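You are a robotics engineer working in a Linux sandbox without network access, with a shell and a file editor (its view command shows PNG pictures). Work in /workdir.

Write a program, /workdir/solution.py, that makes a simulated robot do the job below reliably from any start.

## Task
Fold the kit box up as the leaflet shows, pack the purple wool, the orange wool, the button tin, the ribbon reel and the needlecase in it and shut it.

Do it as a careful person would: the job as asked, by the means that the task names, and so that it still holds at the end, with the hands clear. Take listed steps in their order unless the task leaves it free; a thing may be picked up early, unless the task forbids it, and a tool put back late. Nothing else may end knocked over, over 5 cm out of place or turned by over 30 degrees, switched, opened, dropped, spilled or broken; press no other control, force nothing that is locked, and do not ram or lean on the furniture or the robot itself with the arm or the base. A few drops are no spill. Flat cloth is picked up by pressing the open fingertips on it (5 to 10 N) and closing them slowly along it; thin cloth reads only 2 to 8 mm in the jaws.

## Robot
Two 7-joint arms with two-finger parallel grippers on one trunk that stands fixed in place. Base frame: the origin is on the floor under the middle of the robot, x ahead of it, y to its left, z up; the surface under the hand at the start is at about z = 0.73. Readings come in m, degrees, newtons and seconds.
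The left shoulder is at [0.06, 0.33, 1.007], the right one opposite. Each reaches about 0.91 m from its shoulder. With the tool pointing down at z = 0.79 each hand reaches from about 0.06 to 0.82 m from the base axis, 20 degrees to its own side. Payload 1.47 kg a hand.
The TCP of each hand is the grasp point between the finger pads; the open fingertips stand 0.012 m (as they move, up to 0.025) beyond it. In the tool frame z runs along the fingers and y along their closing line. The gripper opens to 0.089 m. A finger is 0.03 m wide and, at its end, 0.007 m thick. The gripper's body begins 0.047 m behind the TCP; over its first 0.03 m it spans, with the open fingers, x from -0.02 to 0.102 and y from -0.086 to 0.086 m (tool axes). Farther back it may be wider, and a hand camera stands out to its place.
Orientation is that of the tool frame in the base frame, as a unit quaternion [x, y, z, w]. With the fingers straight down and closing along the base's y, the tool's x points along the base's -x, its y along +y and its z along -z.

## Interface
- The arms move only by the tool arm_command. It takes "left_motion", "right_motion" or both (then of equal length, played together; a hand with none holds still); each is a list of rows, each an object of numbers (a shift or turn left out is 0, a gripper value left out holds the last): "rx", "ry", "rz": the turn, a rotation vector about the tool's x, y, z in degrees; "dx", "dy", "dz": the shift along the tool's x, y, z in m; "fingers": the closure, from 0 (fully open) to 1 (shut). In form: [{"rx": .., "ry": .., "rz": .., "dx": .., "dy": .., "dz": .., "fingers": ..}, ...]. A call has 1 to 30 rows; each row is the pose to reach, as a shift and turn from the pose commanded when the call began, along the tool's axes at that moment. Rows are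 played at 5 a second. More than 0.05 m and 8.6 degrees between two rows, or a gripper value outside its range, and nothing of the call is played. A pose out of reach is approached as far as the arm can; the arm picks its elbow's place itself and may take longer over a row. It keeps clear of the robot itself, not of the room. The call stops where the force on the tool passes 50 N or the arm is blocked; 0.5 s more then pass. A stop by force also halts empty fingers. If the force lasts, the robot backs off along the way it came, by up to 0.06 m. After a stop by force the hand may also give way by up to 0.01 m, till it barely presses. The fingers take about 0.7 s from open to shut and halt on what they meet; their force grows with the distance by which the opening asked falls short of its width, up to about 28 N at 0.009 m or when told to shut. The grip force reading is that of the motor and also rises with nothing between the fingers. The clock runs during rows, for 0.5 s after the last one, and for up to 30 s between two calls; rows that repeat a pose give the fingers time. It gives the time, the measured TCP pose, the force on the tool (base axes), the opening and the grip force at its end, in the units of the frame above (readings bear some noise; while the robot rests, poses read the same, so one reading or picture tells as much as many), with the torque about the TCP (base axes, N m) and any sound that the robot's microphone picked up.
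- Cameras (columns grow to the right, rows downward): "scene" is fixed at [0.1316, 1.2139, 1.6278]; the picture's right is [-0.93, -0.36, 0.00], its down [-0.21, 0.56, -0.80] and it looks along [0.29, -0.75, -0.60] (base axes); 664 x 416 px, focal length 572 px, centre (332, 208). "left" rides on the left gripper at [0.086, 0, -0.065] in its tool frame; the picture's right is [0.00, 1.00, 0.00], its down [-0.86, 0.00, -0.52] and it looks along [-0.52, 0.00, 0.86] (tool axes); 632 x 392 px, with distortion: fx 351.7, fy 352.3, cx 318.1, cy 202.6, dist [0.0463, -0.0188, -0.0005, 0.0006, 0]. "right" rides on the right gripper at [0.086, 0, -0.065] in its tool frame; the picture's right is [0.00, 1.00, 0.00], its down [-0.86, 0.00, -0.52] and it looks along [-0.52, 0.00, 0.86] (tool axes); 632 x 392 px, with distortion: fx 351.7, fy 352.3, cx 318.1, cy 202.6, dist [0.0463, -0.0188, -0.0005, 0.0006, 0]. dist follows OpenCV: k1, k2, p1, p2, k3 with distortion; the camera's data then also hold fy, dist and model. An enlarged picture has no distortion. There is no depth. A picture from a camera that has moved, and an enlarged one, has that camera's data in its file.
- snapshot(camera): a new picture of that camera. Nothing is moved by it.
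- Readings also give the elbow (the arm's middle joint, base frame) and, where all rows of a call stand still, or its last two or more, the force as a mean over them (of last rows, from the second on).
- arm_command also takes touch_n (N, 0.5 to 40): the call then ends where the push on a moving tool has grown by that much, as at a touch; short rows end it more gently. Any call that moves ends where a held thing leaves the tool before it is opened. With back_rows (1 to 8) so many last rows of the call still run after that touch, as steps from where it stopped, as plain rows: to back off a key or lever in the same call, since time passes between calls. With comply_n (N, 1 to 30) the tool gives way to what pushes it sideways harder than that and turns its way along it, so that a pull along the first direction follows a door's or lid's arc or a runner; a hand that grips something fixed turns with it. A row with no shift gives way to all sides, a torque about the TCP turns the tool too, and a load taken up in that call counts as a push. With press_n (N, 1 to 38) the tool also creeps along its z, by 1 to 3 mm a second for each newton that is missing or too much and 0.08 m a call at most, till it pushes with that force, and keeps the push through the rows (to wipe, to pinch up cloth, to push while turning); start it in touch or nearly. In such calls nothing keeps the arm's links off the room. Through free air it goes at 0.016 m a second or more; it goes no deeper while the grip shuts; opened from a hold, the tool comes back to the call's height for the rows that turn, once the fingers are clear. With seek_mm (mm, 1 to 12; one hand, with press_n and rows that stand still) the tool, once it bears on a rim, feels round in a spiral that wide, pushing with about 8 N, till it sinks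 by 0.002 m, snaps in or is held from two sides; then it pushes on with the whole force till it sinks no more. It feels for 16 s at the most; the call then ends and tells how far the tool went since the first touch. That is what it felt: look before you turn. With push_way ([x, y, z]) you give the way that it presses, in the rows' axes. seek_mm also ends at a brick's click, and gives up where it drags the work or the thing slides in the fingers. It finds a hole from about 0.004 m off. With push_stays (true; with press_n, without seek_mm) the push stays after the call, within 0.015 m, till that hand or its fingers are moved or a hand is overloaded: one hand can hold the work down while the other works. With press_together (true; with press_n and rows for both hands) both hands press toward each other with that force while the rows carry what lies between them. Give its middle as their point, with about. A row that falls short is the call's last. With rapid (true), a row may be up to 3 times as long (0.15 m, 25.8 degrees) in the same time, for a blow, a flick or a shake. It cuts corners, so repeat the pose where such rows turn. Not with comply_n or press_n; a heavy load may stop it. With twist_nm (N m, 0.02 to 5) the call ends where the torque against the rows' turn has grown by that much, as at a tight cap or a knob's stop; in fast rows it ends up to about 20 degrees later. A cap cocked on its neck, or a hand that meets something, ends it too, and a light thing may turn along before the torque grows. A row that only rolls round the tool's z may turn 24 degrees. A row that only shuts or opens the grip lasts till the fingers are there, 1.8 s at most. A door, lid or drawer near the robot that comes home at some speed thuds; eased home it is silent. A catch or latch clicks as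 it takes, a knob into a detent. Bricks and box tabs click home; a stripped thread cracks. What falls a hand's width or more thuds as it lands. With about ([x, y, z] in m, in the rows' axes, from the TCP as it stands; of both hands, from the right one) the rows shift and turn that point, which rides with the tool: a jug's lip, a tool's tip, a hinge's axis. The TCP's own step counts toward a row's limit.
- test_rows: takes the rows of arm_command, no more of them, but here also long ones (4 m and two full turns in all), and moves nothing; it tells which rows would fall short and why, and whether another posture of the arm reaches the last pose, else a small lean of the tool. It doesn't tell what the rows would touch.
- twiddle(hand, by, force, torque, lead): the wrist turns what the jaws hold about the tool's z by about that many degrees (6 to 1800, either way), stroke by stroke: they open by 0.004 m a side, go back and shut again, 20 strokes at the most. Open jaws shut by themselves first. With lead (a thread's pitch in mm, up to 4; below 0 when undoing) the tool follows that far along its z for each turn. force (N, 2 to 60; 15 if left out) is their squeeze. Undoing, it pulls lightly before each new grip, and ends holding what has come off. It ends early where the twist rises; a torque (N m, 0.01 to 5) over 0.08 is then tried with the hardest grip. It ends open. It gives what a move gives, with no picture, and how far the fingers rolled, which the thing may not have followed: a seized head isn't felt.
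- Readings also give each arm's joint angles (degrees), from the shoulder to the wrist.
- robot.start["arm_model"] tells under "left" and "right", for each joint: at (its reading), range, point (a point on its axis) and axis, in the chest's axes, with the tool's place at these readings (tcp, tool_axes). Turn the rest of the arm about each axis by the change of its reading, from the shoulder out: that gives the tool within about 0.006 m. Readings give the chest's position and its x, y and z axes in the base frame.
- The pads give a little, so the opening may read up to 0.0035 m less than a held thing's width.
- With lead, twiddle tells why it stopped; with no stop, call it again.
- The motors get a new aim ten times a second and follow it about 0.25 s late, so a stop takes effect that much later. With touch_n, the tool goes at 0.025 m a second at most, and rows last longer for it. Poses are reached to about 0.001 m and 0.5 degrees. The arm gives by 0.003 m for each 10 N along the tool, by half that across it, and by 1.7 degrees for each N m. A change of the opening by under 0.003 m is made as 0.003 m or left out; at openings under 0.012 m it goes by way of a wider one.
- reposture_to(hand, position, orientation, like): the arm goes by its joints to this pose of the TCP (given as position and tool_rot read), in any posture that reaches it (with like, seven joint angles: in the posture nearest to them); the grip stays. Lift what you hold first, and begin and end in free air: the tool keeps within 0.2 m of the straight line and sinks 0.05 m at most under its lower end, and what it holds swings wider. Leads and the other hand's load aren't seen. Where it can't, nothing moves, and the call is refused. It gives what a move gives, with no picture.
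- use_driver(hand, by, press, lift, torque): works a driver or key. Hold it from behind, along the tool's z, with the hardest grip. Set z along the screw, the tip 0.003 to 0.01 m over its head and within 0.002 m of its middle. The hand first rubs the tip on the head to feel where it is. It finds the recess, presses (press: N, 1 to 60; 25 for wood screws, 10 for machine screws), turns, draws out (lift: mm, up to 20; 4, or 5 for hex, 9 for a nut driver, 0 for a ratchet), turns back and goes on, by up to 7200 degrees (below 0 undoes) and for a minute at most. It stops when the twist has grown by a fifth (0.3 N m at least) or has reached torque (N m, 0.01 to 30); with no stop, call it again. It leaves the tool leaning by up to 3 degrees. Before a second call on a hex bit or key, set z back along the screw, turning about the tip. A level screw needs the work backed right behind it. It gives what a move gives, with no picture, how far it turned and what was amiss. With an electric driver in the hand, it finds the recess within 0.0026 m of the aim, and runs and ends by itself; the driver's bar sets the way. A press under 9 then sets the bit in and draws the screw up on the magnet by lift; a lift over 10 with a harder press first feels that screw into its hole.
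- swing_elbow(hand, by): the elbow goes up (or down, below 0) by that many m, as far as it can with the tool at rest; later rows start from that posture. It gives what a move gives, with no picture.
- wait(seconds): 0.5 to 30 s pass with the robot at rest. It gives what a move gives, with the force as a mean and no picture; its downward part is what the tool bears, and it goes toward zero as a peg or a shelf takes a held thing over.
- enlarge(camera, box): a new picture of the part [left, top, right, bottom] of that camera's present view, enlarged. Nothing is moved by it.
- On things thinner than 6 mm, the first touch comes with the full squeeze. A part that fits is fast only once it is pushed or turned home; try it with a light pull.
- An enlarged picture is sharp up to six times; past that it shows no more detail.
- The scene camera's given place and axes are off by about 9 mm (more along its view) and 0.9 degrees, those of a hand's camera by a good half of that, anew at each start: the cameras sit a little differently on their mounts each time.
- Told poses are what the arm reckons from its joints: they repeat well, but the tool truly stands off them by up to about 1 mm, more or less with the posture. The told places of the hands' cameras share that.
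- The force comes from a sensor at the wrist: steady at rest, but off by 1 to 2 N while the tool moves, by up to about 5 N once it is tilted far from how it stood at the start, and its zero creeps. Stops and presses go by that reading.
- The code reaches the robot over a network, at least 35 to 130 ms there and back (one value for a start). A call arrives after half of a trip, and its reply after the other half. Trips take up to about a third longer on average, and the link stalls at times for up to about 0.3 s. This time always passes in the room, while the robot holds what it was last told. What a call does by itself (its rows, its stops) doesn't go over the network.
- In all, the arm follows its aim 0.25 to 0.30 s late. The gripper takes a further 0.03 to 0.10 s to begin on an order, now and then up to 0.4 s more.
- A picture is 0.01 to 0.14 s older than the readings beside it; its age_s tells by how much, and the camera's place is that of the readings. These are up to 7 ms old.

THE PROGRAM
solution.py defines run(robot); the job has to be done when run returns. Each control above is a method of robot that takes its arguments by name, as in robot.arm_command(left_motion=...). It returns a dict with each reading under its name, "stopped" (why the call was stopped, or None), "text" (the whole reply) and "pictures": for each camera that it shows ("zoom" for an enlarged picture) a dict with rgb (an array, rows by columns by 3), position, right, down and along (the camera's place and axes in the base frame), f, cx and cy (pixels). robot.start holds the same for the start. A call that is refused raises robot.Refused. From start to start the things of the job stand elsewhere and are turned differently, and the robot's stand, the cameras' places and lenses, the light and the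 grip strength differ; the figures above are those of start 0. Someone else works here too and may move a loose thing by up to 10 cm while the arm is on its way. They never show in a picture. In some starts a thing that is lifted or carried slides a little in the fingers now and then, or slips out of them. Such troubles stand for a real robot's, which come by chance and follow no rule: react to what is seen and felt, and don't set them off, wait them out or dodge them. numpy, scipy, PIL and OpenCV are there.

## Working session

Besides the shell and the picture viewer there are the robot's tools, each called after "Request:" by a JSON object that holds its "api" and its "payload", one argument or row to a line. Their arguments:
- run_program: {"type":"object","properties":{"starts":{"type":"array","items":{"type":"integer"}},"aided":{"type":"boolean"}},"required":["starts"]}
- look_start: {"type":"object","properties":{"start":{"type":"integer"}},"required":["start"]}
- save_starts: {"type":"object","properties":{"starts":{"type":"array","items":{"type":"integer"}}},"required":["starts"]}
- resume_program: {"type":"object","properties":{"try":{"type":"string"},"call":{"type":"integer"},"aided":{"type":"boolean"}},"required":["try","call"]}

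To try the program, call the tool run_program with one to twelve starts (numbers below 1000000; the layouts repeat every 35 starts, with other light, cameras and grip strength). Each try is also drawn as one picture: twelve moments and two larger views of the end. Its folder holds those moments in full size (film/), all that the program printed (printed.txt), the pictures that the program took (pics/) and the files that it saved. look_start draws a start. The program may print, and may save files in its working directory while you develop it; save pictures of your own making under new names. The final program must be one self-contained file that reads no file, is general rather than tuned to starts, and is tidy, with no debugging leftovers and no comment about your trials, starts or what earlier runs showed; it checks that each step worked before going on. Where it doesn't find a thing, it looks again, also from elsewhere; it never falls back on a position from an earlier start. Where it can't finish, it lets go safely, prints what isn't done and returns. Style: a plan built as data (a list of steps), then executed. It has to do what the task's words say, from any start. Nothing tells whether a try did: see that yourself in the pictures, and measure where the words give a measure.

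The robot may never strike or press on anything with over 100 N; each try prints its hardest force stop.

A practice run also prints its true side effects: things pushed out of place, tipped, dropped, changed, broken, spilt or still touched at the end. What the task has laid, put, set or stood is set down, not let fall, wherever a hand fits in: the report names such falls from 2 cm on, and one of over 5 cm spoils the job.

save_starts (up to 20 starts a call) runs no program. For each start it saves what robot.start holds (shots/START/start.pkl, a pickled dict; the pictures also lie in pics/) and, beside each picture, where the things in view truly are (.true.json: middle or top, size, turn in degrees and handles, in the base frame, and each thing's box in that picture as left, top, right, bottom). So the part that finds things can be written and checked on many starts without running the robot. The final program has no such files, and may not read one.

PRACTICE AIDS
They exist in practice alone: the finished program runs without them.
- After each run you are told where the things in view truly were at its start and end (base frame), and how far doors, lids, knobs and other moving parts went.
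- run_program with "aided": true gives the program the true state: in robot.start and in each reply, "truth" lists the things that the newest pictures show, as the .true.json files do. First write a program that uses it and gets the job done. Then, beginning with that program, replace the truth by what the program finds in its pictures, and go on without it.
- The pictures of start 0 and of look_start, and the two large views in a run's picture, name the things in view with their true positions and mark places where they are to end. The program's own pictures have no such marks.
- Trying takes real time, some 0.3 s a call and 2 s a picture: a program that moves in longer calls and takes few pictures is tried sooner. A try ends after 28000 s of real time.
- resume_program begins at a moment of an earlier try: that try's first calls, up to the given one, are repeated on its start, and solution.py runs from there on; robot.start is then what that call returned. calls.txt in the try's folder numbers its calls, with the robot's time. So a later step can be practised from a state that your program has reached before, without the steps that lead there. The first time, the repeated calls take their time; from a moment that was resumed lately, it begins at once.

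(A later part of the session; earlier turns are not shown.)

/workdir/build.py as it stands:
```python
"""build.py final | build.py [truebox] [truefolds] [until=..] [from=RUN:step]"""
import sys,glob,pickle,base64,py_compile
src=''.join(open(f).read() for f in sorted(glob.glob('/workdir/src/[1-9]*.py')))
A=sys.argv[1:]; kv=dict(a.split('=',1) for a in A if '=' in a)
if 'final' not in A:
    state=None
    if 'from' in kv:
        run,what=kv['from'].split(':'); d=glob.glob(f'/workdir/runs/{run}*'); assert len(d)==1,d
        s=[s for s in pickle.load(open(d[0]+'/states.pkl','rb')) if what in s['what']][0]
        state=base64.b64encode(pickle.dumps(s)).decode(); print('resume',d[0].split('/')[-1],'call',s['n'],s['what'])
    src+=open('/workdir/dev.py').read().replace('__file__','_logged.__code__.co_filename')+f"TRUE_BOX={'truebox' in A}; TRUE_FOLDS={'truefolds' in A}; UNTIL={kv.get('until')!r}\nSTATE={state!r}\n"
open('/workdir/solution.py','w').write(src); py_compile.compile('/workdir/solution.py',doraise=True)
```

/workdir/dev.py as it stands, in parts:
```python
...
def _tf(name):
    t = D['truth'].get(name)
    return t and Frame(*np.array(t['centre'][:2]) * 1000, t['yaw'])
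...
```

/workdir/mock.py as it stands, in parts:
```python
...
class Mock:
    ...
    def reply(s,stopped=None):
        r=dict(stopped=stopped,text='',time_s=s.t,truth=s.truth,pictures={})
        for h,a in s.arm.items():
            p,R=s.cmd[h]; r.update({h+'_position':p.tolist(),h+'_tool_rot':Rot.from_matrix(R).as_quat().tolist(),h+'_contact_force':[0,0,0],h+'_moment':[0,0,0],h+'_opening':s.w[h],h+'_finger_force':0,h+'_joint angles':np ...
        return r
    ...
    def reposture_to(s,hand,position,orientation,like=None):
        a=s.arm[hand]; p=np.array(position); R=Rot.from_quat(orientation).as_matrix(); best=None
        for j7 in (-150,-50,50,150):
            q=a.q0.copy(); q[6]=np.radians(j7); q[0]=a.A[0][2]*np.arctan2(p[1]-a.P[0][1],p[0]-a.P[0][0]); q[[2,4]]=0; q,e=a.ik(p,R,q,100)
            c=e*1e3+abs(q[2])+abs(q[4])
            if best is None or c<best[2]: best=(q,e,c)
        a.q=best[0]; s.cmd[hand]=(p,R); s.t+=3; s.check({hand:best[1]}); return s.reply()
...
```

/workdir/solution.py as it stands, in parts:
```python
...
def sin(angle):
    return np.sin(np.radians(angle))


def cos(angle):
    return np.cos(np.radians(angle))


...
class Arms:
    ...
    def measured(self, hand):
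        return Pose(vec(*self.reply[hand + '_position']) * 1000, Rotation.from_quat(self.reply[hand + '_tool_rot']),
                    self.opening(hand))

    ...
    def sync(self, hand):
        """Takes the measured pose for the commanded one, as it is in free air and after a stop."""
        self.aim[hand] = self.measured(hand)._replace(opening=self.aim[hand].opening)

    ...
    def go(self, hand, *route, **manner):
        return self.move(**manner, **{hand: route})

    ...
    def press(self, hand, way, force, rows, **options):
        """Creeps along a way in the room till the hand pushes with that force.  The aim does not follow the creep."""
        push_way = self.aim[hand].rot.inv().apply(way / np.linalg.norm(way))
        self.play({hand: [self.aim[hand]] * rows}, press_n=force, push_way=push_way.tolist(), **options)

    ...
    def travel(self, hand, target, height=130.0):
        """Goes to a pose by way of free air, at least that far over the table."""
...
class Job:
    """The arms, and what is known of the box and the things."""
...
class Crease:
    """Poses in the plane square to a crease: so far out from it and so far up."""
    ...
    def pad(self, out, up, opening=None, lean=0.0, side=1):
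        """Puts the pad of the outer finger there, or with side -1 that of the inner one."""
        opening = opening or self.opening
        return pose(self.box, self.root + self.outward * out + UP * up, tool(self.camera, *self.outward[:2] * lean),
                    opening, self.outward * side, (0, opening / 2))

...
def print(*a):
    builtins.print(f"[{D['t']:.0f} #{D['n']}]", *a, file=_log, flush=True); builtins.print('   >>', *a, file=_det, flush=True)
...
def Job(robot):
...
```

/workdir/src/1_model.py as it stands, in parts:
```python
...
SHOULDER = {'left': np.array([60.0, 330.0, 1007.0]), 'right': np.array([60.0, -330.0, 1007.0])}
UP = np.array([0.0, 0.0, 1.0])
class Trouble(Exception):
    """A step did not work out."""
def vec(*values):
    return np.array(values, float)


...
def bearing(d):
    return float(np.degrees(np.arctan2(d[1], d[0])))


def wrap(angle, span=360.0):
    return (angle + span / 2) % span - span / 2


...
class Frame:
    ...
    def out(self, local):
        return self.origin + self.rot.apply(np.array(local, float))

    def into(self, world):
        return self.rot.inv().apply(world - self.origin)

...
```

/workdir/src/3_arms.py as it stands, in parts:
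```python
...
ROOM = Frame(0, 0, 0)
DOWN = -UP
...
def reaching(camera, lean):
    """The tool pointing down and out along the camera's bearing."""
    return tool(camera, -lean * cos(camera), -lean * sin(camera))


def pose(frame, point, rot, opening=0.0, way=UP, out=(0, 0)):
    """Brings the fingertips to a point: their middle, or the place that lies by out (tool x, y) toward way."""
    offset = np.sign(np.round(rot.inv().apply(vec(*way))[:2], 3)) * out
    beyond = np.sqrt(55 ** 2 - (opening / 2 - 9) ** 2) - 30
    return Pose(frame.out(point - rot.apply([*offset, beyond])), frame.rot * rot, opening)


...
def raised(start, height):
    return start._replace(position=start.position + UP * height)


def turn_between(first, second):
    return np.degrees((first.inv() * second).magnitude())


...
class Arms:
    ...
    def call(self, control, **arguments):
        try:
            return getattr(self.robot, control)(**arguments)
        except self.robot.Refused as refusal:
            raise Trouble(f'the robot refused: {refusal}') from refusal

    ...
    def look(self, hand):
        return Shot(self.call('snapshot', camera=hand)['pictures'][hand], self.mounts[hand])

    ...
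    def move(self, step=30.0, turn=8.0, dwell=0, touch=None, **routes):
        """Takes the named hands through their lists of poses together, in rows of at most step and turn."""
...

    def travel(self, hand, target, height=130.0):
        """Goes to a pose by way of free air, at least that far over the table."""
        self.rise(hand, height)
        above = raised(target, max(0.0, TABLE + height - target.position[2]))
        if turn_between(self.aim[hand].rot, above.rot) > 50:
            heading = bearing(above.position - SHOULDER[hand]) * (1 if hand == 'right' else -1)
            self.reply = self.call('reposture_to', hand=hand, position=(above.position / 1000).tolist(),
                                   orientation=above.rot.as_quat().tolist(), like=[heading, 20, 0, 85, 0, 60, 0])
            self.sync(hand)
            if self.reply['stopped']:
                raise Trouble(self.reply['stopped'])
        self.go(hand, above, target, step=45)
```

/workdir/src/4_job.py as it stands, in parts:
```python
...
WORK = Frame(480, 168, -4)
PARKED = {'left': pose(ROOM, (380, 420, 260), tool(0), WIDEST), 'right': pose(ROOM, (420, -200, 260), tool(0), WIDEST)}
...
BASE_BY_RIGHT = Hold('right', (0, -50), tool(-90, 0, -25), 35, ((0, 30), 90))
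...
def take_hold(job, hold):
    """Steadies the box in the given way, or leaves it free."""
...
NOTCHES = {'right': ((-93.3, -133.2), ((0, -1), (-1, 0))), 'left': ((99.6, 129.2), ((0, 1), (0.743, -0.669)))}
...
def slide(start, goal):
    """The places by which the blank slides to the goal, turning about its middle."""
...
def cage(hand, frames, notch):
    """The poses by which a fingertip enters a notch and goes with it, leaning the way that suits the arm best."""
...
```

```bash
cd /workdir; python3 - <<'E'
s=open('build.py').read()
s=s.replace("open('/workdir/solution.py','w')","if 'exp' in kv: src+=open('/workdir/'+kv['exp']).read()\nopen('/workdir/solution.py','w')")
open('build.py','w').write(s)
E
cat > x.py <<'E'
def run(robot):
    job = Job(robot); arms = job.arms; hand = 'right'
    crease = Crease(job.box, 'front', 102, 0, 80); edge = 102
    for force, deep in ((8, 2), (10, 2), (8, 0.7), (12, 2)):
        print('force', force, deep); radius = edge - force / 2
        arms.travel(hand, crease.pad(edge + 7, 7, lean=3), 60)
        through = crease.pad(edge + 7, -5, lean=3)
        arms.go(hand, through, step=3, touch=2)
        level = arms.aim[hand].position[2] - through.position[2] - 5 - deep
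        arms.go(hand, crease.pad(edge + 5, level, lean=3), crease.pad(edge, level, lean=3), step=4)
        p0 = arms.measured(hand).position
        arms.press(hand, crease.box.rot.apply(-crease.outward), force, 7)
        print('level', round(level + deep, 1), 'crept', job.box.rot.inv().apply(arms.measured(hand).position - p0).round(1), 'vs aim', job.box.rot.inv().apply(arms.measured(hand).position - arms.aim[hand].position).round(1))
        arc = lambda angle: crease.pad(radius * cos(angle), level + radius * sin(angle), lean=3)
        arms.aim[hand] = arc(0)
        arms.go(hand, arc(1.5)); arms.go(hand, arc(3.5)); arms.go(hand, arc(6), arc(9))
        arms.go(hand, crease.pad(edge + 9, 16, lean=3)); arms.sync(hand)
E
python3 build.py truebox "from=049_start0:raise the front" exp=x.py
```

```text
resume 049_start0 call 207 raise the front wall
```

Request:
{"api": "resume_program", "payload": {
  "try": "049_start0",
  "call": 207,
  "aided": true
}}

```text
start 0: the program ran to its end; ended at 385 s after 36 calls; force stops 0; side effects: kit box is still touched; picture: runs/050_start0/film.png
truly, at the start (base frame, m): kit box middle [0.49, 0.285, 0.731], turned -51.0 degrees; purple wool middle [0.818, -0.112, 0.739], turned 170.0 degrees; kit box inside top [0.492, 0.286, 0.733], turned -51.0 degrees; orange wool middle [0.544, 0.045, 0.739], turned -166.0 degrees; button tin middle [0.778, 0.006, 0.739], turned -100.0 degrees; ribbon reel middle [0.631, 0.019, 0.738], turned 132.0 degrees; needlecase middle [0.426, 0.045, 0.738], turned -86.0 degrees; kit box front wall middle [0.411, 0.221, 0.731], turned to -0.0 degrees (shut 90.0, open 0.0); kit box wall top middle [0.39, 0.204, 0.731], turned to -0.0 degrees (shut 90.0, open 0.0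); kit box left front ear middle [0.335, 0.315, 0.731], turned to -0.0 degrees (shut 90.0, open 0.0); kit box inner wall middle [0.368, 0.187, 0.731], turned to -0.0 degrees (shut 90.0, open 0.0); kit box left side middle [0.414, 0.379, 0.731], turned to 0.0 degrees (shut 90.0, open 0.0); kit box right front ear middle [0.486, 0.126, 0.731], turned to -0.0 degrees (shut 90.0, open 0.0); kit box right side middle [0.566, 0.19, 0.731], turned to 0.0 degrees (shut 90.0, open 0.0); kit box back wall middle [0.569, 0.348, 0.731], turned to -0.0 degrees (shut 90.0, open 0.0); kit box left back ear middle [0.493, 0.442, 0.731], turned to 0.0 degrees (shut 90.0, open 0.0)
truly, at the end (base frame, m): kit box middle [0.479, 0.17, 0.731], turned -6.0 degrees; purple wool middle [0.818, -0.112, 0.739], turned 170.0 degrees; kit box inside top [0.479, 0.171, 0.733], turned -6.0 degrees; orange wool middle [0.56, -0.101, 0.739], turned -178.0 degrees; button tin middle [0.778, 0.006, 0.739], turned -100.0 degrees; ribbon reel middle [0.659, -0.05, 0.738], turned 125.0 degrees; needlecase middle [0.421, -0.092, 0.738], turned -98.0 degrees; kit box inner wall middle [0.462, 0.014, 0.732], turned to 0.9 degrees (shut 90.0, open 0.0); kit box wall top middle [0.465, 0.041, 0.732], turned to 0.8 degrees (shut 90.0, open 0.0); kit box front wall middle [0.468, 0.069, 0.732], turned to 0.0 degrees (shut 90.0, open 0.0); kit box back wall middle [0.489, 0.27, 0.731], turned to 0.2 degrees (shut 90.0, open 0.0); kit box left front ear middle [0.403, 0.102, 0.757], turned to 85.6 degrees (shut 90.0, open 0.0); kit box right front ear middle [0.539, 0.088, 0.757], turned to 86.5 degrees (shut 90.0, open 0.0); kit box right side middle [0.576, 0.16, 0.756], turned to 87.2 degrees (shut 90.0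, open 0.0); kit box left side middle [0.382, 0.18, 0.756], turned to 87.9 degrees (shut 90.0, open 0.0); kit box right back ear middle [0.604, 0.251, 0.755], turned to -42.4 degrees (shut 90.0, open 0.0)
truly, parts that move: kit box front wall turns from 90 (shut) to 0 (open) degrees: -0 at the start, -0 to 5.2 on the way, 0 at the end; kit box wall top turns from 90 (shut) to 0 (open) degrees: -0 at the start, -0.1 to 3.9 on the way, 0.8 at the end; kit box left front ear turns from 90 (shut) to 0 (open) degrees: -0 at the start, -77.8 to 151.5 on the way, 85.6 at the end; kit box inner wall turns from 90 (shut) to 0 (open) degrees: -0 at the start, -0 to 3.5 on the way, 0.9 at the end; kit box left side turns from 90 (shut) to 0 (open) degrees: 0 at the start, 0 to 160.8 on the way, 87.9 at the end; kit box right front ear turns from 90 (shut) to 0 (open) degrees: -0 at the start, -78.9 to 153.1 on the way, 86.5 at the end; kit box right side turns from 90 (shut) to 0 (open) degrees: 0 at the start, 0 to 161.2 on the way, 87.2 at the end; kit box back wall turns from 90 (shut) to 0 (open) degrees: -0 at the start, -0 to 0.2 on the way, 0.2 at the end
```

```bash
cd /workdir; d=$(ls -d runs/* | tail -1); echo $d; cut -c1-150 $d/detail.txt | grep -v "travel\|rise"
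```

```text
runs/050_start0
   >> force 8 2
#210 346.7  L(-0 -1 29) w80.6 STOP row 4 (right hand): the force on the tool changed by as much as 
#211 347.9  L(-1 -0 28) R(-0 -4 4) w81.7
#212 349.9 press:496 L(-0 -0 28) R(-1 -7 5) w82.8
   >> level -0.3 crept [ 0.2  1.  -0.7] vs aim [ 0.6 -0.5  0.7]
#213 350.7  L(-1 -0 28) R(-0 -7 2) w82.4
#214 351.5  L(-1 -0 29) R(0 -6 -0) w82.1
#215 352.5  L(-0 -0 28) R(0 -7 0) w82.1 top=3 inn=3 fro=4
#216 353.5  L(-1 -0 29) w80.6 inn=1 top=1 fro=0
   >> force 10 2
#219 357.2  L(-2 -1 31) w80.6 STOP row 4 (right hand): the force on the tool changed by as much as 
#220 358.4  L(-2 -0 31) R(-1 -3 4) w81.7
#221 360.4 press:496 L(-1 -0 31) R(-2 -8 5) w83.2
   >> level -0.2 crept [ 0.2  1.3 -0.9] vs aim [1.7 0.3 0.3]
#222 361.2  L(-2 -0 31) R(-0 -9 1) w82.4
#223 362.1  L(-2 -0 31) R(-1 -10 0) w82.4
#224 363.1  L(-1 0 31) R(-1 -9 0) w82.4 top=4 inn=3 fro=4
#225 363.9  L(-2 -1 31) w80.6 inn=1 top=1 fro=-0
   >> force 8 0.7
#228 367.6  L(-1 -0 29) w80.6 STOP row 4 (right hand): the force on the tool changed by as much as 
#229 368.8  L(-1 -1 28) R(-1 -3 3) w81.7
#230 370.8 press:496 L(-0 -0 28) R(-1 -7 3) w82.4
   >> level -0.6 crept [ 0.3  1.  -0.6] vs aim [ 1.   0.  -0.5]
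#231 371.6  L(-0 -0 28) R(-0 -8 0) w82.1
#232 372.4  L(-1 -0 28) R(-0 -7 -0) w82.1 fro=2
#233 373.4  L(-0 -0 28) R(0 -7 1) w82.1 top=4 inn=3 fro=5
#234 374.4  L(-2 -1 31) w80.6 inn=1 top=1 fro=-0
   >> force 12 2
#237 377.9  L(-1 -0 31) R(-1 -0 1) w80.6 STOP row 4 (right hand): the force on the tool changed by as much as 
#238 379.1  L(-2 -0 31) R(-1 -3 4) w81.7
#239 381.1 press:496 L(-1 -0 31) R(-2 -9 6) w83.5
   >> level -0.5 crept [ 0.3  2.6 -1.1] vs aim [2.  0.8 0.2]
#240 381.9  L(-1 -0 31) R(-2 -11 3) w83.2
#241 382.8  L(-1 -0 31) R(-1 -10 0) w82.8
#242 383.8  L(-1 0 31) R(-0 -11 1) w82.8 top=4 inn=4 fro=4 KIT[479 170 1 y-6 t0]
#243 385.3  L(-2 -0 31) w80.6 inn=1 top=1 fro=0
```

```bash
cd /workdir; cat > x.py <<'E'
def run(robot):
    job = Job(robot); arms = job.arms
    frames, side = list(slide(job.box, WORK)), 1 if wrap(job.box.yaw) > -20 else -1
    ways = {hand: cage(hand, frames, [np.multiply(part, (side, 1)) for part in notch]) for hand, notch in NOTCHES.items()}
    for hand, way in ways.items():
        arms.travel(hand, raised(way[0], 70))
        arms.go(hand, raised(way[0], 10))
        arms.go(hand, raised(way[0], -6), step=3, touch=2)
        dz = arms.aim[hand].position[2] - way[0].position[2]
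        print(hand, 'level', round(dz, 1), 'axis', way[0].rot.apply(UP).round(2), 'x', way[0].rot.apply([1,0,0]).round(2))
        ways[hand] = [raised(p, dz - 0.7) for p in way]
    for hand, way in ways.items():
        a, b = way[:2]
        for s in (0.5, 0.7, 0.85, 1.0):
            print(hand, s); arms.go(hand, a._replace(position=a.position + s * (b.position - a.position)), step=5, touch=10)
        arms.look(hand)
    for k in range(2, len(way), 5):
        f = frames[min(k + 3, len(frames) - 1)]; print('goal', f.origin[:2].round(), round(f.yaw))
        arms.move(**{hand: way[k:k + 5] for hand, way in ways.items()})
E
python3 build.py truebox "from=049_start6:lay the" exp=x.py
```

```text
resume 049_start6 call 35 lay the blank square
```

Request:
{"api": "resume_program", "payload": {
  "try": "049_start6",
  "call": 35,
  "aided": true
}}

```text
start 6: the program ran to its end; ended at 87 s after 26 calls; force stops 0; side effects: none; picture: runs/051_start6/film.png
truly, at the start (base frame, m): kit box middle [0.567, 0.165, 0.731], turned 125.0 degrees; purple wool middle [0.823, -0.2, 0.739], turned -36.0 degrees; kit box inside top [0.566, 0.164, 0.733], turned 125.0 degrees; orange wool middle [0.566, -0.246, 0.739], turned 44.0 degrees; button tin middle [0.562, -0.085, 0.739], turned -52.0 degrees; ribbon reel middle [0.705, -0.165, 0.738], turned 30.0 degrees; needlecase middle [0.717, -0.055, 0.738], turned -47.0 degrees; kit box right back ear middle [0.415, 0.205, 0.731], turned to 0.0 degrees (shut 90.0, open 0.0); kit box back wall middle [0.485, 0.106, 0.731], turned to -0.0 degrees (shut 90.0, open 0.0); kit box right lid wing middle [0.34, 0.139, 0.731], turned to 0.0 degrees (shut 90.0, open 0.0); kit box lid middle [0.406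, 0.051, 0.731], turned to 0.0 degrees (shut 90.0, open 0.0); kit box right side middle [0.497, 0.264, 0.731], turned to 0.0 degrees (shut 90.0, open 0.0); kit box lid flap middle [0.332, -0.002, 0.731], turned to 0.0 degrees (shut 90.0, open 0.0); kit box left back ear middle [0.555, 0.008, 0.731], turned to 0.0 degrees (shut 90.0, open 0.0); kit box left lid wing middle [0.468, -0.041, 0.731], turned to 0.0 degrees (shut 90.0, open 0.0); kit box right front ear middle [0.581, 0.323, 0.731], turned to -0.0 degrees (shut 90.0, open 0.0)
truly, at the end (base frame, m): kit box middle [0.478, 0.156, 0.732], turned 72.0 degrees; purple wool middle [0.823, -0.2, 0.739], turned -36.0 degrees; kit box inside top [0.476, 0.157, 0.733], turned 72.0 degrees; orange wool middle [0.566, -0.246, 0.739], turned 44.0 degrees; button tin middle [0.563, -0.108, 0.739], turned -54.0 degrees; ribbon reel middle [0.705, -0.165, 0.738], turned 30.0 degrees; needlecase middle [0.717, -0.055, 0.738], turned -47.0 degrees; kit box left back ear middle [0.345, 0.072, 0.732], turned to 0.0 degrees (shut 90.0, open 0.0); kit box right front ear middle [0.612, 0.24, 0.732], turned to 0.0 degrees (shut 90.0, open 0.0); kit box left side middle [0.441, 0.041, 0.732], turned to -0.1 degrees (shut 90.0, open 0.0); kit box right side middle [0.515, 0.272, 0.732], turned to 0.0 degrees (shut 90.0, open 0.0); kit box left lid wing middle [0.253, 0.112, 0.732], turned to 0.0 degrees (shut 90.0, open 0.0); kit box back wall middle [0.381, 0.187, 0.732], turned to -0.0 degrees (shut 90.0, open 0.0); kit box front wall middle [0.574, 0.125, 0.732], turned to 0.0 degrees (shut 90.0, open 0.0); kit box left front ear middle [0.538, 0.01, 0.732], turned to 0.1 degrees (shut 90.0, open 0.0); kit box wall top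 middle [0.601, 0.117, 0.732], turned to 0.0 degrees (shut 90.0, open 0.0)
truly, parts that move: kit box right back ear turns from 90 (shut) to 0 (open) degrees: 0 at the start, 0 to 0.1 on the way, 0.1 at the end; kit box back wall turns from 90 (shut) to 0 (open) degrees: -0 at the start, -0 to -0 on the way, -0 at the end; kit box right lid wing turns from 90 (shut) to 0 (open) degrees: 0 at the start, 0 to 0 on the way, 0 at the end; kit box lid turns from 90 (shut) to 0 (open) degrees: 0 at the start, 0 to 0 on the way, 0 at the end; kit box right side turns from 90 (shut) to 0 (open) degrees: 0 at the start, 0 to 0 on the way, 0 at the end; kit box lid flap turns from 90 (shut) to 0 (open) degrees: 0 at the start, 0 to 0 on the way, 0 at the end; kit box left back ear turns from 90 (shut) to 0 (open) degrees: 0 at the start, 0 to 0 on the way, 0 at the end; kit box left lid wing turns from 90 (shut) to 0 (open) degrees: 0 at the start, 0 to 0 on the way, 0 at the end
```

```bash
cd /workdir; d=$(ls -d runs/* | tail -1); echo $d; cut -c1-150 $d/detail.txt | grep -v "travel\|rise"; ls $d/pics | head -30
```

```text
runs/051_start6
#37 56.0  w0.0
#38 57.8  w0.0 STOP row 6 (right hand): the force on the tool changed by as much as 
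   >> right level 0.2 axis [ 0.6   0.44 -0.67] x [0.54 0.4  0.74]
#41 62.5  w0.0
#42 64.2  w0.0 STOP row 5 (left hand): the force on the tool changed by as much as w
   >> left level 0.9 axis [ 0.   -0.57 -0.82] x [ 0.   -0.82  0.57]
   >> right 0.5
#43 65.6  R(1 1 1) w0.0
   >> right 0.7
#44 66.5  R(-1 0 2) w0.0
   >> right 0.85
#45 67.3  R(-1 0 2) w0.0
   >> right 1.0
#46 68.1  R(-1 0 3) w0.0
#47 68.1 look:438
   >> left 0.5
#48 69.5  L(2 0 3) w0.0 R(-1 0 2)
   >> left 0.7
#49 70.7  w0.0 R(-0 0 2) STOP row 1 (left hand): the force on the tool changed by as much as w
   >> left 0.85
#50 71.7  L(3 1 4) w0.0
   >> left 1.0
#51 72.6  L(2 1 3) w0.0
#52 72.6 look:438
   >> goal [570. 166.] 110
#53 74.3  L(-2 4 7) w0.0 R(1 -1 3) w0.0 KIT[573 171 2 y114 t0]
   >> goal [568. 169.] 96
#54 76.0  L(-1 5 9) w0.0 R(1 -0 3) w0.0 KIT[580 174 2 y103 t0]
   >> goal [563. 170.] 81
#55 77.6  L(-1 4 8) w0.0 R(1 -1 4) w0.0 KIT[579 171 2 y95 t0]
   >> goal [553. 173.] 66
#56 79.2  L(1 4 8) w0.0 R(0 -1 4) w0.0 KIT[564 163 2 y91 t0]
   >> goal [539. 177.] 52
#57 80.9  L(2 4 8) w0.0 R(-1 -1 5) w0.0 KIT[542 160 2 y85 t0]
   >> goal [523. 181.] 37
#58 82.5  L(4 2 7) w0.0 R(-1 -2 5) w0.0 KIT[512 161 2 y79 t0]
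   >> goal [509. 173.] 22
#59 84.1  L(4 1 7) w0.0 R(-1 -1 5) w0.0 KIT[480 156 2 y73 t0]
   >> goal [493. 168.] 8
#60 85.8  L(4 1 7) w0.0 R(-1 -1 3) w0.0 KIT[478 156 2 y72 t0]
   >> goal [480. 168.] -4
#61 87.2  L(4 -1 6) w0.0 R(-1 0 4) w0.0
044_right.json
044_right.png
059_right.json
059_right.png
065_left.json
065_left.png
```

```bash
cd /workdir; python3 -c "
from PIL import Image
a=[Image.open(f'runs/051_start6/pics/{n}.png') for n in ('059_right','065_left')]
m=Image.new('RGB',(1264,392)); [m.paste(x,(632*i,0)) for i,x in enumerate(a)]; m.save('pics/m.png')"; ls runs/051_start6/film
```

```text
00_0s.png
01_5s.png
02_16s.png
03_24s.png
04_30s.png
05_42s.png
06_47s.png
07_60s.png
08_66s.png
09_71s.png
10_82s.png
11_87s.png
```

View /workdir/pics/m.png

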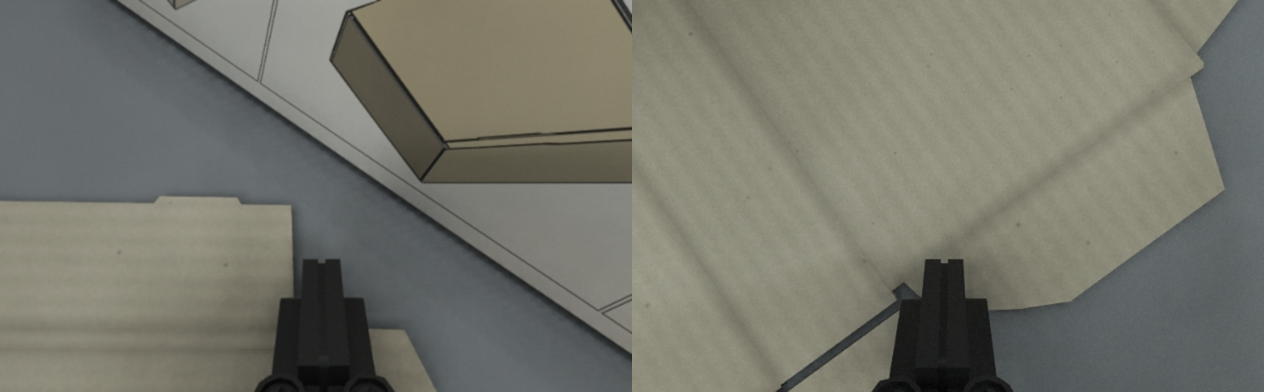

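```bash
cd /workdir; cat > x.py <<'E'
def run(robot):
    job = Job(robot); arms = job.arms; hand = 'left'
    arms.travel('right', PARKED['right'])
    for side, camera, lean in ((-1, 0, 0), (1, 0, 0), (-1, 90, 0), (1, 90, 0), (-1, 0, 35), (1, 0, 35), (-1, 0, 48), (1, 0, 48), (-1, 0, 20), (1, 0, 20), (-1, -90, 35), (1, -90, 35)):
        B = _tf('kit box'); rot = reaching(camera, lean)
        at = lambda u, z: pose(B, (side * u, 55, z), rot, 0, DOWN, (15, 0))
        arms.travel(hand, at(170, 10), 50)
        arms.go(hand, at(170, -7), step=3, touch=2)
        z = arms.aim[hand].position[2] - at(170, 0).position[2]
        arms.go(hand, at(135, z - 0.7), step=8, dwell=1)
        C = _tf('kit box'); moved = -side * (B.into(C.out((0, 55, 0)))[0])
        print('side', side, 'cam', camera, 'lean', lean, 'level %.1f' % z, 'face ahead of the point by %.1f' % (moved - 10), arms.force(hand).round(1))
        arms.go(hand, at(145, 10)); arms.sync(hand)
E
python3 build.py truebox "from=049_start8:measure the blank at" exp=x.py
```

```text
resume 049_start8 call 62 measure the blank at the work place
```

Request:
{"api": "resume_program", "payload": {
  "try": "049_start8",
  "call": 62,
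  "aided": true
}}

```text
start 8: the program crashed; ended at 114 s after 12 calls; force stops 0; side effects: none; picture: runs/052_start8/film.png
truly, at the start (base frame, m): kit box middle [0.447, 0.132, 0.731], turned 24.0 degrees; purple wool middle [0.614, -0.101, 0.739], turned 137.0 degrees; kit box inside top [0.446, 0.134, 0.733], turned 24.0 degrees; orange wool middle [0.764, -0.165, 0.739], turned -13.0 degrees; button tin middle [0.55, -0.238, 0.739], turned 137.0 degrees; ribbon reel middle [0.687, -0.264, 0.738], turned 145.0 degrees; needlecase middle [0.83, -0.079, 0.738], turned 155.0 degrees; kit box front wall middle [0.488, 0.039, 0.731], turned to -0.0 degrees (shut 90.0, open 0.0); kit box wall top middle [0.499, 0.014, 0.731], turned to -0.0 degrees (shut 90.0, open 0.0); kit box left side middle [0.336, 0.083, 0.731], turned to 0.0 degrees (shut 90.0, open 0.0); kit box back wall middle [0.406, 0.225, 0.731], turned to -0.0 degrees (shut 90.0, open 0.0); kit box right side middle [0.558, 0.181, 0.731], turned to 0.0 degrees (shut 90.0, open 0.0); kit box inner wall middle [0.51, -0.011, 0.731], turned to -0.0 degrees (shut 90.0, open 0.0); kit box left front ear middle [0.377, -0.01, 0.731], turned to -0.0 degrees (shut 90.0, open 0.0); kit box right front ear middle [0.599, 0.087, 0.731], turned to -0.0 degrees (shut 90.0, open 0.0); kit box left back ear middle [0.296, 0.176, 0.731], turned to 0.0 degrees (shut 90.0, open 0.0)
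truly, at the end (base frame, m): kit box middle [0.476, 0.168, 0.732], turned -3.0 degrees; purple wool middle [0.614, -0.101, 0.739], turned 137.0 degrees; kit box inside top [0.476, 0.169, 0.733], turned -3.0 degrees; orange wool middle [0.764, -0.165, 0.739], turned -13.0 degrees; button tin middle [0.55, -0.238, 0.739], turned 137.0 degrees; ribbon reel middle [0.687, -0.264, 0.738], turned 145.0 degrees; kit box right back ear middle [0.602, 0.262, 0.732], turned to 0.1 degrees (shut 90.0, open 0.0); kit box right side middle [0.597, 0.162, 0.732], turned to -0.1 degrees (shut 90.0, open 0.0); kit box right lid wing middle [0.596, 0.362, 0.732], turned to 0.0 degrees (shut 90.0, open 0.0); kit box right front ear middle [0.592, 0.059, 0.732], turned to 0.1 degrees (shut 90.0, open 0.0); leaflet middle [0.824, 0.271, 0.863], turned -77.0 degrees; kit box back wall middle [0.481, 0.269, 0.732], turned to -0.0 degrees (shut 90.0, open 0.0); kit box lid middle [0.486, 0.365, 0.732], turned to 0.0 degrees (shut 90.0, open 0.0); kit box front wall middle [0.471, 0.066, 0.732], turned to 0.1 degrees (shut 90.0, open 0.0); kit box wall top middle [0.47, 0.039, 0.732], turned to -0.2 degrees (shut 90.0, open 0.0); kit box inner wall middle [0.468, 0.011, 0.732], turned to 0.3 degrees (shut 90.0, open 0.0)
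truly, parts that move: kit box front wall turns from 90 (shut) to 0 (open) degrees: -0 at the start, -0 to 0.1 on the way, 0.1 at the end; kit box wall top turns from 90 (shut) to 0 (open) degrees: -0 at the start, -0.2 to -0 on the way, -0.2 at the end; kit box left side turns from 90 (shut) to 0 (open) degrees: 0 at the start, 0 to 0.2 on the way, -0 at the end; kit box back wall turns from 90 (shut) to 0 (open) degrees: -0 at the start, -0.1 to -0 on the way, -0 at the end; kit box right side turns from 90 (shut) to 0 (open) degrees: 0 at the start, -0.1 to 0 on the way, -0.1 at the end; kit box inner wall turns from 90 (shut) to 0 (open) degrees: -0 at the start, -0 to 0.3 on the way, 0.3 at the end; kit box left front ear turns from 90 (shut) to 0 (open) degrees: -0 at the start, -0.1 to -0 on the way, 0 at the end; kit box right front ear turns from 90 (shut) to 0 (open) degrees: -0 at the start, -0 to 0.1 on the way, 0.1 at the end
Traceback (most recent call last):
  File "solution.py", line 419, in call
    return getattr(self.robot, control)(**arguments)
           ~~~~~~~~~~~~~~~~~~~~~~~~~~~~^^^^^^^^^^^^^
Refused: it found no way there; nothing moved

The above exception was the direct cause of the following exception:

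Traceback (most recent call last):
  File "solution.py", line 1267, in run
    arms.travel(hand, at(170, 10), 50)
    ~~~~~~~~~~~^^^^^^^^^^^^^^^^^^^^^^^
  File "solution.py", line 513, in travel
    self.reply = self.call('reposture_to', hand=hand, position=(above.position / 1000).tolist(),
                 ~~~~~~~~~^^^^^^^^^^^^^^^^^^^^^^^^^^^^^^^^^^^^^^^^^^^^^^^^^^^^^^^^^^^^^^^^^^^^^^
  File "solution.py", line 1180, in _logged
    r = _call(self, control, **kw); D['n'] += 1; _note(r)
  File "solution.py", line 421, in call
    raise Trouble(f'the robot refused: {refusal}') from refusal
<run_path>.Trouble: the robot refused: it found no way there; nothing moved
```

```bash
cd /workdir; d=$(ls -d runs/* | tail -1); echo $d; cut -c1-150 $d/log.txt
```

```text
runs/052_start8
[105 #66] side -1 cam 0 lean 0 level 0.1 face ahead of the point by 15.1 [-2.6 -1.1  3.9]
[113 #71] side 1 cam 0 lean 0 level 0.0 face ahead of the point by 14.1 [ 0.8 -0.4  2.2]
```

```bash
cd /workdir; python3 - <<'E'
s=open('src/3_arms.py').read()
old=s[s.index("        if turn_between(self.aim[hand].rot, above.rot) > 50:"):s.index("        self.go(hand, above, target, step=45)")]
new='''        if turn_between(self.aim[hand].rot, above.rot) > 50:
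            self.swing(hand, above)
'''
s=s.replace(old,new)
s=s.replace('''    def travel(self''','''    def swing(self, hand, target):
        """Goes to a pose by the joints, ending with the elbow up.  Where no way is found, nothing moves."""
        heading = bearing(target.position - SHOULDER[hand]) * (1 if hand == 'right' else -1)
        for height in (0, 80):
            with suppress(self.robot.Refused):
                self.reply = self.robot.reposture_to(
                    hand=hand, position=(raised(target, height).position / 1000).tolist(),
                    orientation=target.rot.as_quat().tolist(), like=[heading, 20, 0, 85, 0, 60, 0])
                self.sync(hand)
                if self.reply['stopped']:
                    raise Trouble(self.reply['stopped'])
                return

    def travel(self''')
open('src/3_arms.py','w').write(s)
E
sed -i 's/        for height in (0, 80):\n//' src/3_arms.py
python3 - <<'E'
s=open('/workdir/src/3_arms.py').read()
old=s[s.index("        for height in (0, 80):"):s.index("    def travel(self")]
new='''        for height in (0, 80):
            with suppress(Trouble):
                self.reply = self.call('reposture_to', hand=hand, orientation=target.rot.as_quat().tolist(),
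                                       position=(raised(target, height).position / 1000).tolist(),
                                       like=[heading, 20, 0, 85, 0, 60, 0])
                break
        self.sync(hand)

'''
s=s.replace(old,new); open('/workdir/src/3_arms.py','w').write(s)
E
sed -i 's/at(170, 10), 50)/at(170, 10), 100)/; s/(-1, 0, 0), (1, 0, 0), //' x.py;  python3 build.py truebox "from=049_start8:measure the blank at" exp=x.py
```

```text
resume 049_start8 call 62 measure the blank at the work place
```

Request:
{"api": "resume_program", "payload": {
  "try": "049_start8",
  "call": 62,
  "aided": true
}}

```text
start 8: the program crashed; ended at 124 s after 15 calls; force stops 0; side effects: none; picture: runs/053_start8/film.png
truly, at the start (base frame, m): kit box middle [0.447, 0.132, 0.731], turned 24.0 degrees; purple wool middle [0.614, -0.101, 0.739], turned 137.0 degrees; kit box inside top [0.446, 0.134, 0.733], turned 24.0 degrees; orange wool middle [0.764, -0.165, 0.739], turned -13.0 degrees; button tin middle [0.55, -0.238, 0.739], turned 137.0 degrees; ribbon reel middle [0.687, -0.264, 0.738], turned 145.0 degrees; needlecase middle [0.83, -0.079, 0.738], turned 155.0 degrees; kit box front wall middle [0.488, 0.039, 0.731], turned to -0.0 degrees (shut 90.0, open 0.0); kit box wall top middle [0.499, 0.014, 0.731], turned to -0.0 degrees (shut 90.0, open 0.0); kit box left side middle [0.336, 0.083, 0.731], turned to 0.0 degrees (shut 90.0, open 0.0); kit box back wall middle [0.406, 0.225, 0.731], turned to -0.0 degrees (shut 90.0, open 0.0); kit box right side middle [0.558, 0.181, 0.731], turned to 0.0 degrees (shut 90.0, open 0.0); kit box inner wall middle [0.51, -0.011, 0.731], turned to -0.0 degrees (shut 90.0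, open 0.0); kit box left front ear middle [0.377, -0.01, 0.731], turned to -0.0 degrees (shut 90.0, open 0.0); kit box right front ear middle [0.599, 0.087, 0.731], turned to -0.0 degrees (shut 90.0, open 0.0); kit box left back ear middle [0.296, 0.176, 0.731], turned to 0.0 degrees (shut 90.0, open 0.0)
truly, at the end (base frame, m): kit box middle [0.477, 0.168, 0.732], turned -3.0 degrees; purple wool middle [0.614, -0.101, 0.739], turned 137.0 degrees; kit box inside top [0.477, 0.169, 0.733], turned -3.0 degrees; orange wool middle [0.764, -0.165, 0.739], turned -13.0 degrees; button tin middle [0.55, -0.238, 0.739], turned 137.0 degrees; ribbon reel middle [0.687, -0.264, 0.738], turned 145.0 degrees; needlecase middle [0.83, -0.079, 0.738], turned 155.0 degrees; kit box left back ear middle [0.361, 0.274, 0.732], turned to 0.3 degrees (shut 90.0, open 0.0); kit box left side middle [0.356, 0.174, 0.732], turned to -0.0 degrees (shut 90.0, open 0.0); kit box left lid wing middle [0.376, 0.373, 0.732], turned to 0.1 degrees (shut 90.0, open 0.0); kit box left front ear middle [0.351, 0.071, 0.732], turned to 0.0 degrees (shut 90.0, open 0.0); kit box back wall middle [0.482, 0.269, 0.732], turned to -0.0 degrees (shut 90.0, open 0.0); kit box lid middle [0.486, 0.365, 0.732], turned to 0.0 degrees (shut 90.0, open 0.0); kit box front wall middle [0.472, 0.066, 0.732], turned to 0.1 degrees (shut 90.0, open 0.0); kit box wall top middle [0.47, 0.039, 0.732], turned to -0.2 degrees (shut 90.0, open 0.0); kit box inner wall middle [0.469, 0.011, 0.732], turned to 0.3 degrees (shut 90.0, open 0.0)
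truly, parts that move: kit box front wall turns from 90 (shut) to 0 (open) degrees: -0 at the start, -0 to 0.1 on the way, 0.1 at the end; kit box wall top turns from 90 (shut) to 0 (open) degrees: -0 at the start, -0.2 to -0 on the way, -0.2 at the end; kit box left side turns from 90 (shut) to 0 (open) degrees: 0 at the start, 0 to 0.1 on the way, -0 at the end; kit box back wall turns from 90 (shut) to 0 (open) degrees: -0 at the start, -0 to -0 on the way, -0 at the end; kit box right side turns from 90 (shut) to 0 (open) degrees: 0 at the start, 0 to 0 on the way, -0 at the end; kit box inner wall turns from 90 (shut) to 0 (open) degrees: -0 at the start, -0 to 0.3 on the way, 0.3 at the end; kit box left front ear turns from 90 (shut) to 0 (open) degrees: -0 at the start, -0 to -0 on the way, 0 at the end; kit box right front ear turns from 90 (shut) to 0 (open) degrees: -0 at the start, -0 to 0.1 on the way, 0.1 at the end
Traceback (most recent call last):
  File "solution.py", line 1273, in run
    arms.travel(hand, at(170, 10), 100)
    ~~~~~~~~~~~^^^^^^^^^^^^^^^^^^^^^^^^
  File "solution.py", line 524, in travel
    self.go(hand, above, target, step=45)
    ~~~~~~~^^^^^^^^^^^^^^^^^^^^^^^^^^^^^^
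  File "solution.py", line 488, in go
    return self.move(**manner, **{hand: route})
           ~~~~~~~~~^^^^^^^^^^^^^^^^^^^^^^^^^^^
  File "solution.py", line 484, in move
    return self.play({hand: path[1:] + path[-1:] * dwell for hand, path in paths.items()},
           ~~~~~~~~~^^^^^^^^^^^^^^^^^^^^^^^^^^^^^^^^^^^^^^^^^^^^^^^^^^^^^^^^^^^^^^^^^^^^^^
  File "solution.py", line 462, in play
    raise Trouble('a pose is out of reach')
<run_path>.Trouble: a pose is out of reach
```

```bash
cd /workdir; d=$(ls -d runs/* | tail -1); echo $d; cut -c1-150 $d/log.txt; grep -c swing $d/detail.txt; grep STOP $d/detail.txt | grep -v "as much as" | cut -c1-150
```

```text
runs/053_start8
[107 #67] side -1 cam 90 lean 0 level 0.1 face ahead of the point by 8.1 [-2.1  0.1  7.5]
[115 #72] side 1 cam 90 lean 0 level 0.1 face ahead of the point by 6.1 [1.3 0.2 2.5]
2
#76 124.3 travel:524 w0.0 STOP row 3 (left hand): the arm was blocked (arm near the robot's bod left hand out of reach, approached as far as the arm c
```

```bash
cd /workdir; cat > x.py <<'E'
def run(robot):
    job = Job(robot); arms = job.arms; hand = 'left'
    arms.travel('right', PARKED['right'])
    for kind, camera, lean in (('trail', 0, 20), ('trail', 0, 35), ('trail', 0, 48), ('lead', -90, 20), ('lead', -90, 35), ('lead', -90, 48)):
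        B = _tf('kit box'); rot = reaching(camera + B.yaw, lean)
        e, n = (vec(145, 55, 0), vec(1, 0, 0)) if kind == 'trail' else (vec(0, 307.5, 0), vec(0, 1, 0))
        at = lambda d, z: pose(ROOM, B.out(e + n * d + UP * z) - ROOM.origin, rot, 0, DOWN, (15, 0))
        arms.travel(hand, at(22, 10), 100)
        arms.go(hand, at(22, -7), step=3, touch=2)
        z = arms.aim[hand].position[2] - at(22, 0).position[2]
        arms.go(hand, at(-8, z - 0.7), step=8, dwell=1)
        C = _tf('kit box'); moved = -(B.into(C.out(e)) - e) @ n
        print(kind, 'lean', lean, 'level %.1f' % z, 'face ahead of the point by %.1f' % (moved - 8), arms.force(hand).round(1))
        arms.go(hand, at(0, 10)); arms.sync(hand)
_r2 = run
def run(robot):
    try: _r2(robot)
    except Trouble as t: print(t)
E
python3 build.py truebox "from=049_start8:measure the blank at" exp=x.py
```

```text
resume 049_start8 call 62 measure the blank at the work place
```

Request:
{"api": "resume_program", "payload": {
  "try": "049_start8",
  "call": 62,
  "aided": true
}}

```text
start 8: the program ran to its end; ended at 142 s after 31 calls; force stops 0; side effects: none; picture: runs/054_start8/film.png
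truly, at the start (base frame, m): kit box middle [0.447, 0.132, 0.731], turned 24.0 degrees; purple wool middle [0.614, -0.101, 0.739], turned 137.0 degrees; kit box inside top [0.446, 0.134, 0.733], turned 24.0 degrees; orange wool middle [0.764, -0.165, 0.739], turned -13.0 degrees; button tin middle [0.55, -0.238, 0.739], turned 137.0 degrees; ribbon reel middle [0.687, -0.264, 0.738], turned 145.0 degrees; needlecase middle [0.83, -0.079, 0.738], turned 155.0 degrees; kit box front wall middle [0.488, 0.039, 0.731], turned to -0.0 degrees (shut 90.0, open 0.0); kit box wall top middle [0.499, 0.014, 0.731], turned to -0.0 degrees (shut 90.0, open 0.0); kit box left side middle [0.336, 0.083, 0.731], turned to 0.0 degrees (shut 90.0, open 0.0); kit box back wall middle [0.406, 0.225, 0.731], turned to -0.0 degrees (shut 90.0, open 0.0); kit box right side middle [0.558, 0.181, 0.731], turned to 0.0 degrees (shut 90.0, open 0.0); kit box inner wall middle [0.51, -0.011, 0.731], turned to -0.0 degrees (shut 90.0, open 0.0); kit box left front ear middle [0.377, -0.01, 0.731], turned to -0.0 degrees (shut 90.0, open 0.0); kit box right front ear middle [0.599, 0.087, 0.731], turned to -0.0 degrees (shut 90.0, open 0.0); kit box left back ear middle [0.296, 0.176, 0.731], turned to 0.0 degrees (shut 90.0, open 0.0)
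truly, at the end (base frame, m): kit box middle [0.448, 0.135, 0.732], turned -2.0 degrees; purple wool middle [0.614, -0.101, 0.739], turned 137.0 degrees; kit box inside top [0.448, 0.137, 0.733], turned -2.0 degrees; orange wool middle [0.764, -0.165, 0.739], turned -13.0 degrees; button tin middle [0.55, -0.238, 0.739], turned 137.0 degrees; ribbon reel middle [0.687, -0.264, 0.738], turned 145.0 degrees; needlecase middle [0.83, -0.079, 0.738], turned 155.0 degrees; kit box lid flap middle [0.459, 0.423, 0.732], turned to -0.1 degrees (shut 90.0, open 0.0); kit box lid middle [0.456, 0.332, 0.732], turned to 0.0 degrees (shut 90.0, open 0.0); kit box left lid wing middle [0.345, 0.34, 0.732], turned to 0.1 degrees (shut 90.0, open 0.0); kit box right lid wing middle [0.566, 0.33, 0.732], turned to 0.0 degrees (shut 90.0, open 0.0); kit box back wall middle [0.452, 0.236, 0.731], turned to 0.0 degrees (shut 90.0, open 0.0); wing nut middle [0.594, 0.657, 0.747], turned -90.0 degrees; kit box left back ear middle [0.331, 0.24, 0.732], turned to 0.0 degrees (shut 90.0, open 0.0); kit box right back ear middle [0.573, 0.23, 0.732], turned to 0.1 degrees (shut 90.0, open 0.0); wing nut middle [0.638, 0.657, 0.747], turned -90.0 degrees
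truly, parts that move: kit box front wall turns from 90 (shut) to 0 (open) degrees: -0 at the start, -0 to 0.1 on the way, 0.1 at the end; kit box wall top turns from 90 (shut) to 0 (open) degrees: -0 at the start, -0.2 to -0 on the way, -0.2 at the end; kit box left side turns from 90 (shut) to 0 (open) degrees: 0 at the start, 0 to 0.1 on the way, 0.1 at the end; kit box back wall turns from 90 (shut) to 0 (open) degrees: -0 at the start, -0 to -0 on the way, 0 at the end; kit box right side turns from 90 (shut) to 0 (open) degrees: 0 at the start, -0.1 to 0 on the way, -0.1 at the end; kit box inner wall turns from 90 (shut) to 0 (open) degrees: -0 at the start, -0 to 0.3 on the way, 0.3 at the end; kit box left front ear turns from 90 (shut) to 0 (open) degrees: -0 at the start, -0 to -0 on the way, -0 at the end; kit box right front ear turns from 90 (shut) to 0 (open) degrees: -0 at the start, -0 to 0.1 on the way, 0.1 at the end
```

```bash
cd /workdir; d=$(ls -d runs/* | tail -1); echo $d; cut -c1-150 $d/log.txt;  grep STOP $d/detail.txt | grep -v "as much as" | cut -c1-150
```

```text
runs/054_start8
[105 #66] trail lean 20 level 0.2 face ahead of the point by 1.0 [ 1.4 -0.3  1.9]
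[112 #71] trail lean 35 level -0.1 face ahead of the point by 2.0 [ 1.  -0.6  2.9]
[118 #76] trail lean 48 level 0.0 face ahead of the point by -0.0 [ 1.3 -0.9  3. ]
[128 #82] lead lean 20 level 0.1 face ahead of the point by 5.0 [-0.8  2.   5.8]
[135 #87] lead lean 35 level -0.1 face ahead of the point by 2.0 [-0.5  2.5  6.1]
[142 #92] lead lean 48 level -0.3 face ahead of the point by 2.0 [1.2 2.  5.9]
```

```bash
cd /workdir; cat > x.py <<'E'
def run(robot):
    job = Job(robot); arms = job.arms; hand = 'left'
    take_hold(job, BASE_BY_RIGHT); B = _tf('kit box')
    def probe(name, camera, a, b, lean=0):
        rot = reaching(camera, lean); at = lambda p, z: pose(B, (*p, z), rot, 0, DOWN, (15, 0))
        arms.travel(hand, at(a, 10), 40)
        arms.go(hand, at(a, -7), step=3, touch=2)
        z = arms.aim[hand].position[2] - at(a, 0).position[2]
        arms.go(hand, at(a, z + 0.8), dwell=1)
        hit = arms.go(hand, at(b, z + 0.8), step=1.5, touch=4)
        p = B.into(arms.measured(hand).position - at((0, 0), 0).position + B.origin)
        print(name, 'level %.1f' % z, hit, p.round(1), B.rot.inv().apply(arms.force(hand)).round(1))
        arms.go(hand, at(a, 15)); arms.sync(hand)
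    probe('bisector', 24, (160, 156), (120, 138.3))
    probe('ear end (exp v=136.2)', 0, (152, 146), (140, 128))
    probe('wing low', 48, (150, 160), (125, 160))
    probe('wing mid', 60, (155, 165), (128, 175))
    probe('lean35', 20, (145, 149), (108, 133), 35)
_r2 = run
def run(robot):
    try: _r2(robot)
    except Trouble as t: print(t)
E
python3 build.py truebox "from=049_start8:raise the side" exp=x.py
```

```text
resume 049_start8 call 85 raise the side walls
```

Request:
{"api": "resume_program", "payload": {
  "try": "049_start8",
  "call": 85,
  "aided": true
}}

```text
start 8: the program ran to its end; ended at 197 s after 38 calls; force stops 0; side effects: kit box is still touched; picture: runs/055_start8/film.png
truly, at the start (base frame, m): kit box middle [0.447, 0.132, 0.731], turned 24.0 degrees; purple wool middle [0.614, -0.101, 0.739], turned 137.0 degrees; kit box inside top [0.446, 0.134, 0.733], turned 24.0 degrees; orange wool middle [0.764, -0.165, 0.739], turned -13.0 degrees; button tin middle [0.55, -0.238, 0.739], turned 137.0 degrees; ribbon reel middle [0.687, -0.264, 0.738], turned 145.0 degrees; needlecase middle [0.83, -0.079, 0.738], turned 155.0 degrees; kit box front wall middle [0.488, 0.039, 0.731], turned to -0.0 degrees (shut 90.0, open 0.0); kit box wall top middle [0.499, 0.014, 0.731], turned to -0.0 degrees (shut 90.0, open 0.0); kit box left side middle [0.336, 0.083, 0.731], turned to 0.0 degrees (shut 90.0, open 0.0); kit box back wall middle [0.406, 0.225, 0.731], turned to -0.0 degrees (shut 90.0, open 0.0); kit box right side middle [0.558, 0.181, 0.731], turned to 0.0 degrees (shut 90.0, open 0.0); kit box inner wall middle [0.51, -0.011, 0.731], turned to -0.0 degrees (shut 90.0, open 0.0); kit box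 left front ear middle [0.377, -0.01, 0.731], turned to -0.0 degrees (shut 90.0, open 0.0); kit box right front ear middle [0.599, 0.087, 0.731], turned to -0.0 degrees (shut 90.0, open 0.0); kit box left back ear middle [0.296, 0.176, 0.731], turned to 0.0 degrees (shut 90.0, open 0.0)
truly, at the end (base frame, m): kit box middle [0.476, 0.169, 0.731], turned -2.0 degrees; purple wool middle [0.614, -0.101, 0.739], turned 137.0 degrees; kit box inside top [0.476, 0.17, 0.733], turned -2.0 degrees; orange wool middle [0.764, -0.165, 0.739], turned -13.0 degrees; ribbon reel middle [0.687, -0.264, 0.738], turned 145.0 degrees; needlecase middle [0.83, -0.079, 0.738], turned 155.0 degrees; kit box front wall middle [0.471, 0.067, 0.732], turned to 0.1 degrees (shut 90.0, open 0.0); kit box right back ear middle [0.601, 0.264, 0.732], turned to 0.0 degrees (shut 90.0, open 0.0); kit box right lid wing middle [0.595, 0.364, 0.732], turned to -0.0 degrees (shut 90.0, open 0.0); kit box wall top middle [0.47, 0.04, 0.732], turned to -0.2 degrees (shut 90.0, open 0.0); kit box inner wall middle [0.469, 0.012, 0.732], turned to 0.3 degrees (shut 90.0, open 0.0); kit box right side middle [0.597, 0.163, 0.731], turned to 0.0 degrees (shut 90.0, open 0.0); kit box left side middle [0.355, 0.174, 0.732], turned to 0.1 degrees (shut 90.0, open 0.0); kit box right front ear middle [0.592, 0.061, 0.732], turned to 0.1 degrees (shut 90.0, open 0.0); kit box left front ear middle [0.35, 0.071, 0.732], turned to 0.0 degrees (shut 90.0, open 0.0); kit box back wall middle [0.48, 0.27, 0.731], turned to 0.0 degrees (shut 90.0, open 0.0)
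truly, parts that move: kit box front wall turns from 90 (shut) to 0 (open) degrees: -0 at the start, -0 to 0.1 on the way, 0.1 at the end; kit box wall top turns from 90 (shut) to 0 (open) degrees: -0 at the start, -0.2 to -0 on the way, -0.2 at the end; kit box left side turns from 90 (shut) to 0 (open) degrees: 0 at the start, 0 to 0.1 on the way, 0.1 at the end; kit box back wall turns from 90 (shut) to 0 (open) degrees: -0 at the start, -0 to -0 on the way, 0 at the end; kit box right side turns from 90 (shut) to 0 (open) degrees: 0 at the start, 0 to 0 on the way, 0 at the end; kit box inner wall turns from 90 (shut) to 0 (open) degrees: -0 at the start, -0 to 0.3 on the way, 0.3 at the end; kit box left front ear turns from 90 (shut) to 0 (open) degrees: -0 at the start, -0 to -0 on the way, 0 at the end; kit box right front ear turns from 90 (shut) to 0 (open) degrees: -0 at the start, -0 to 0.1 on the way, 0.1 at the end
```

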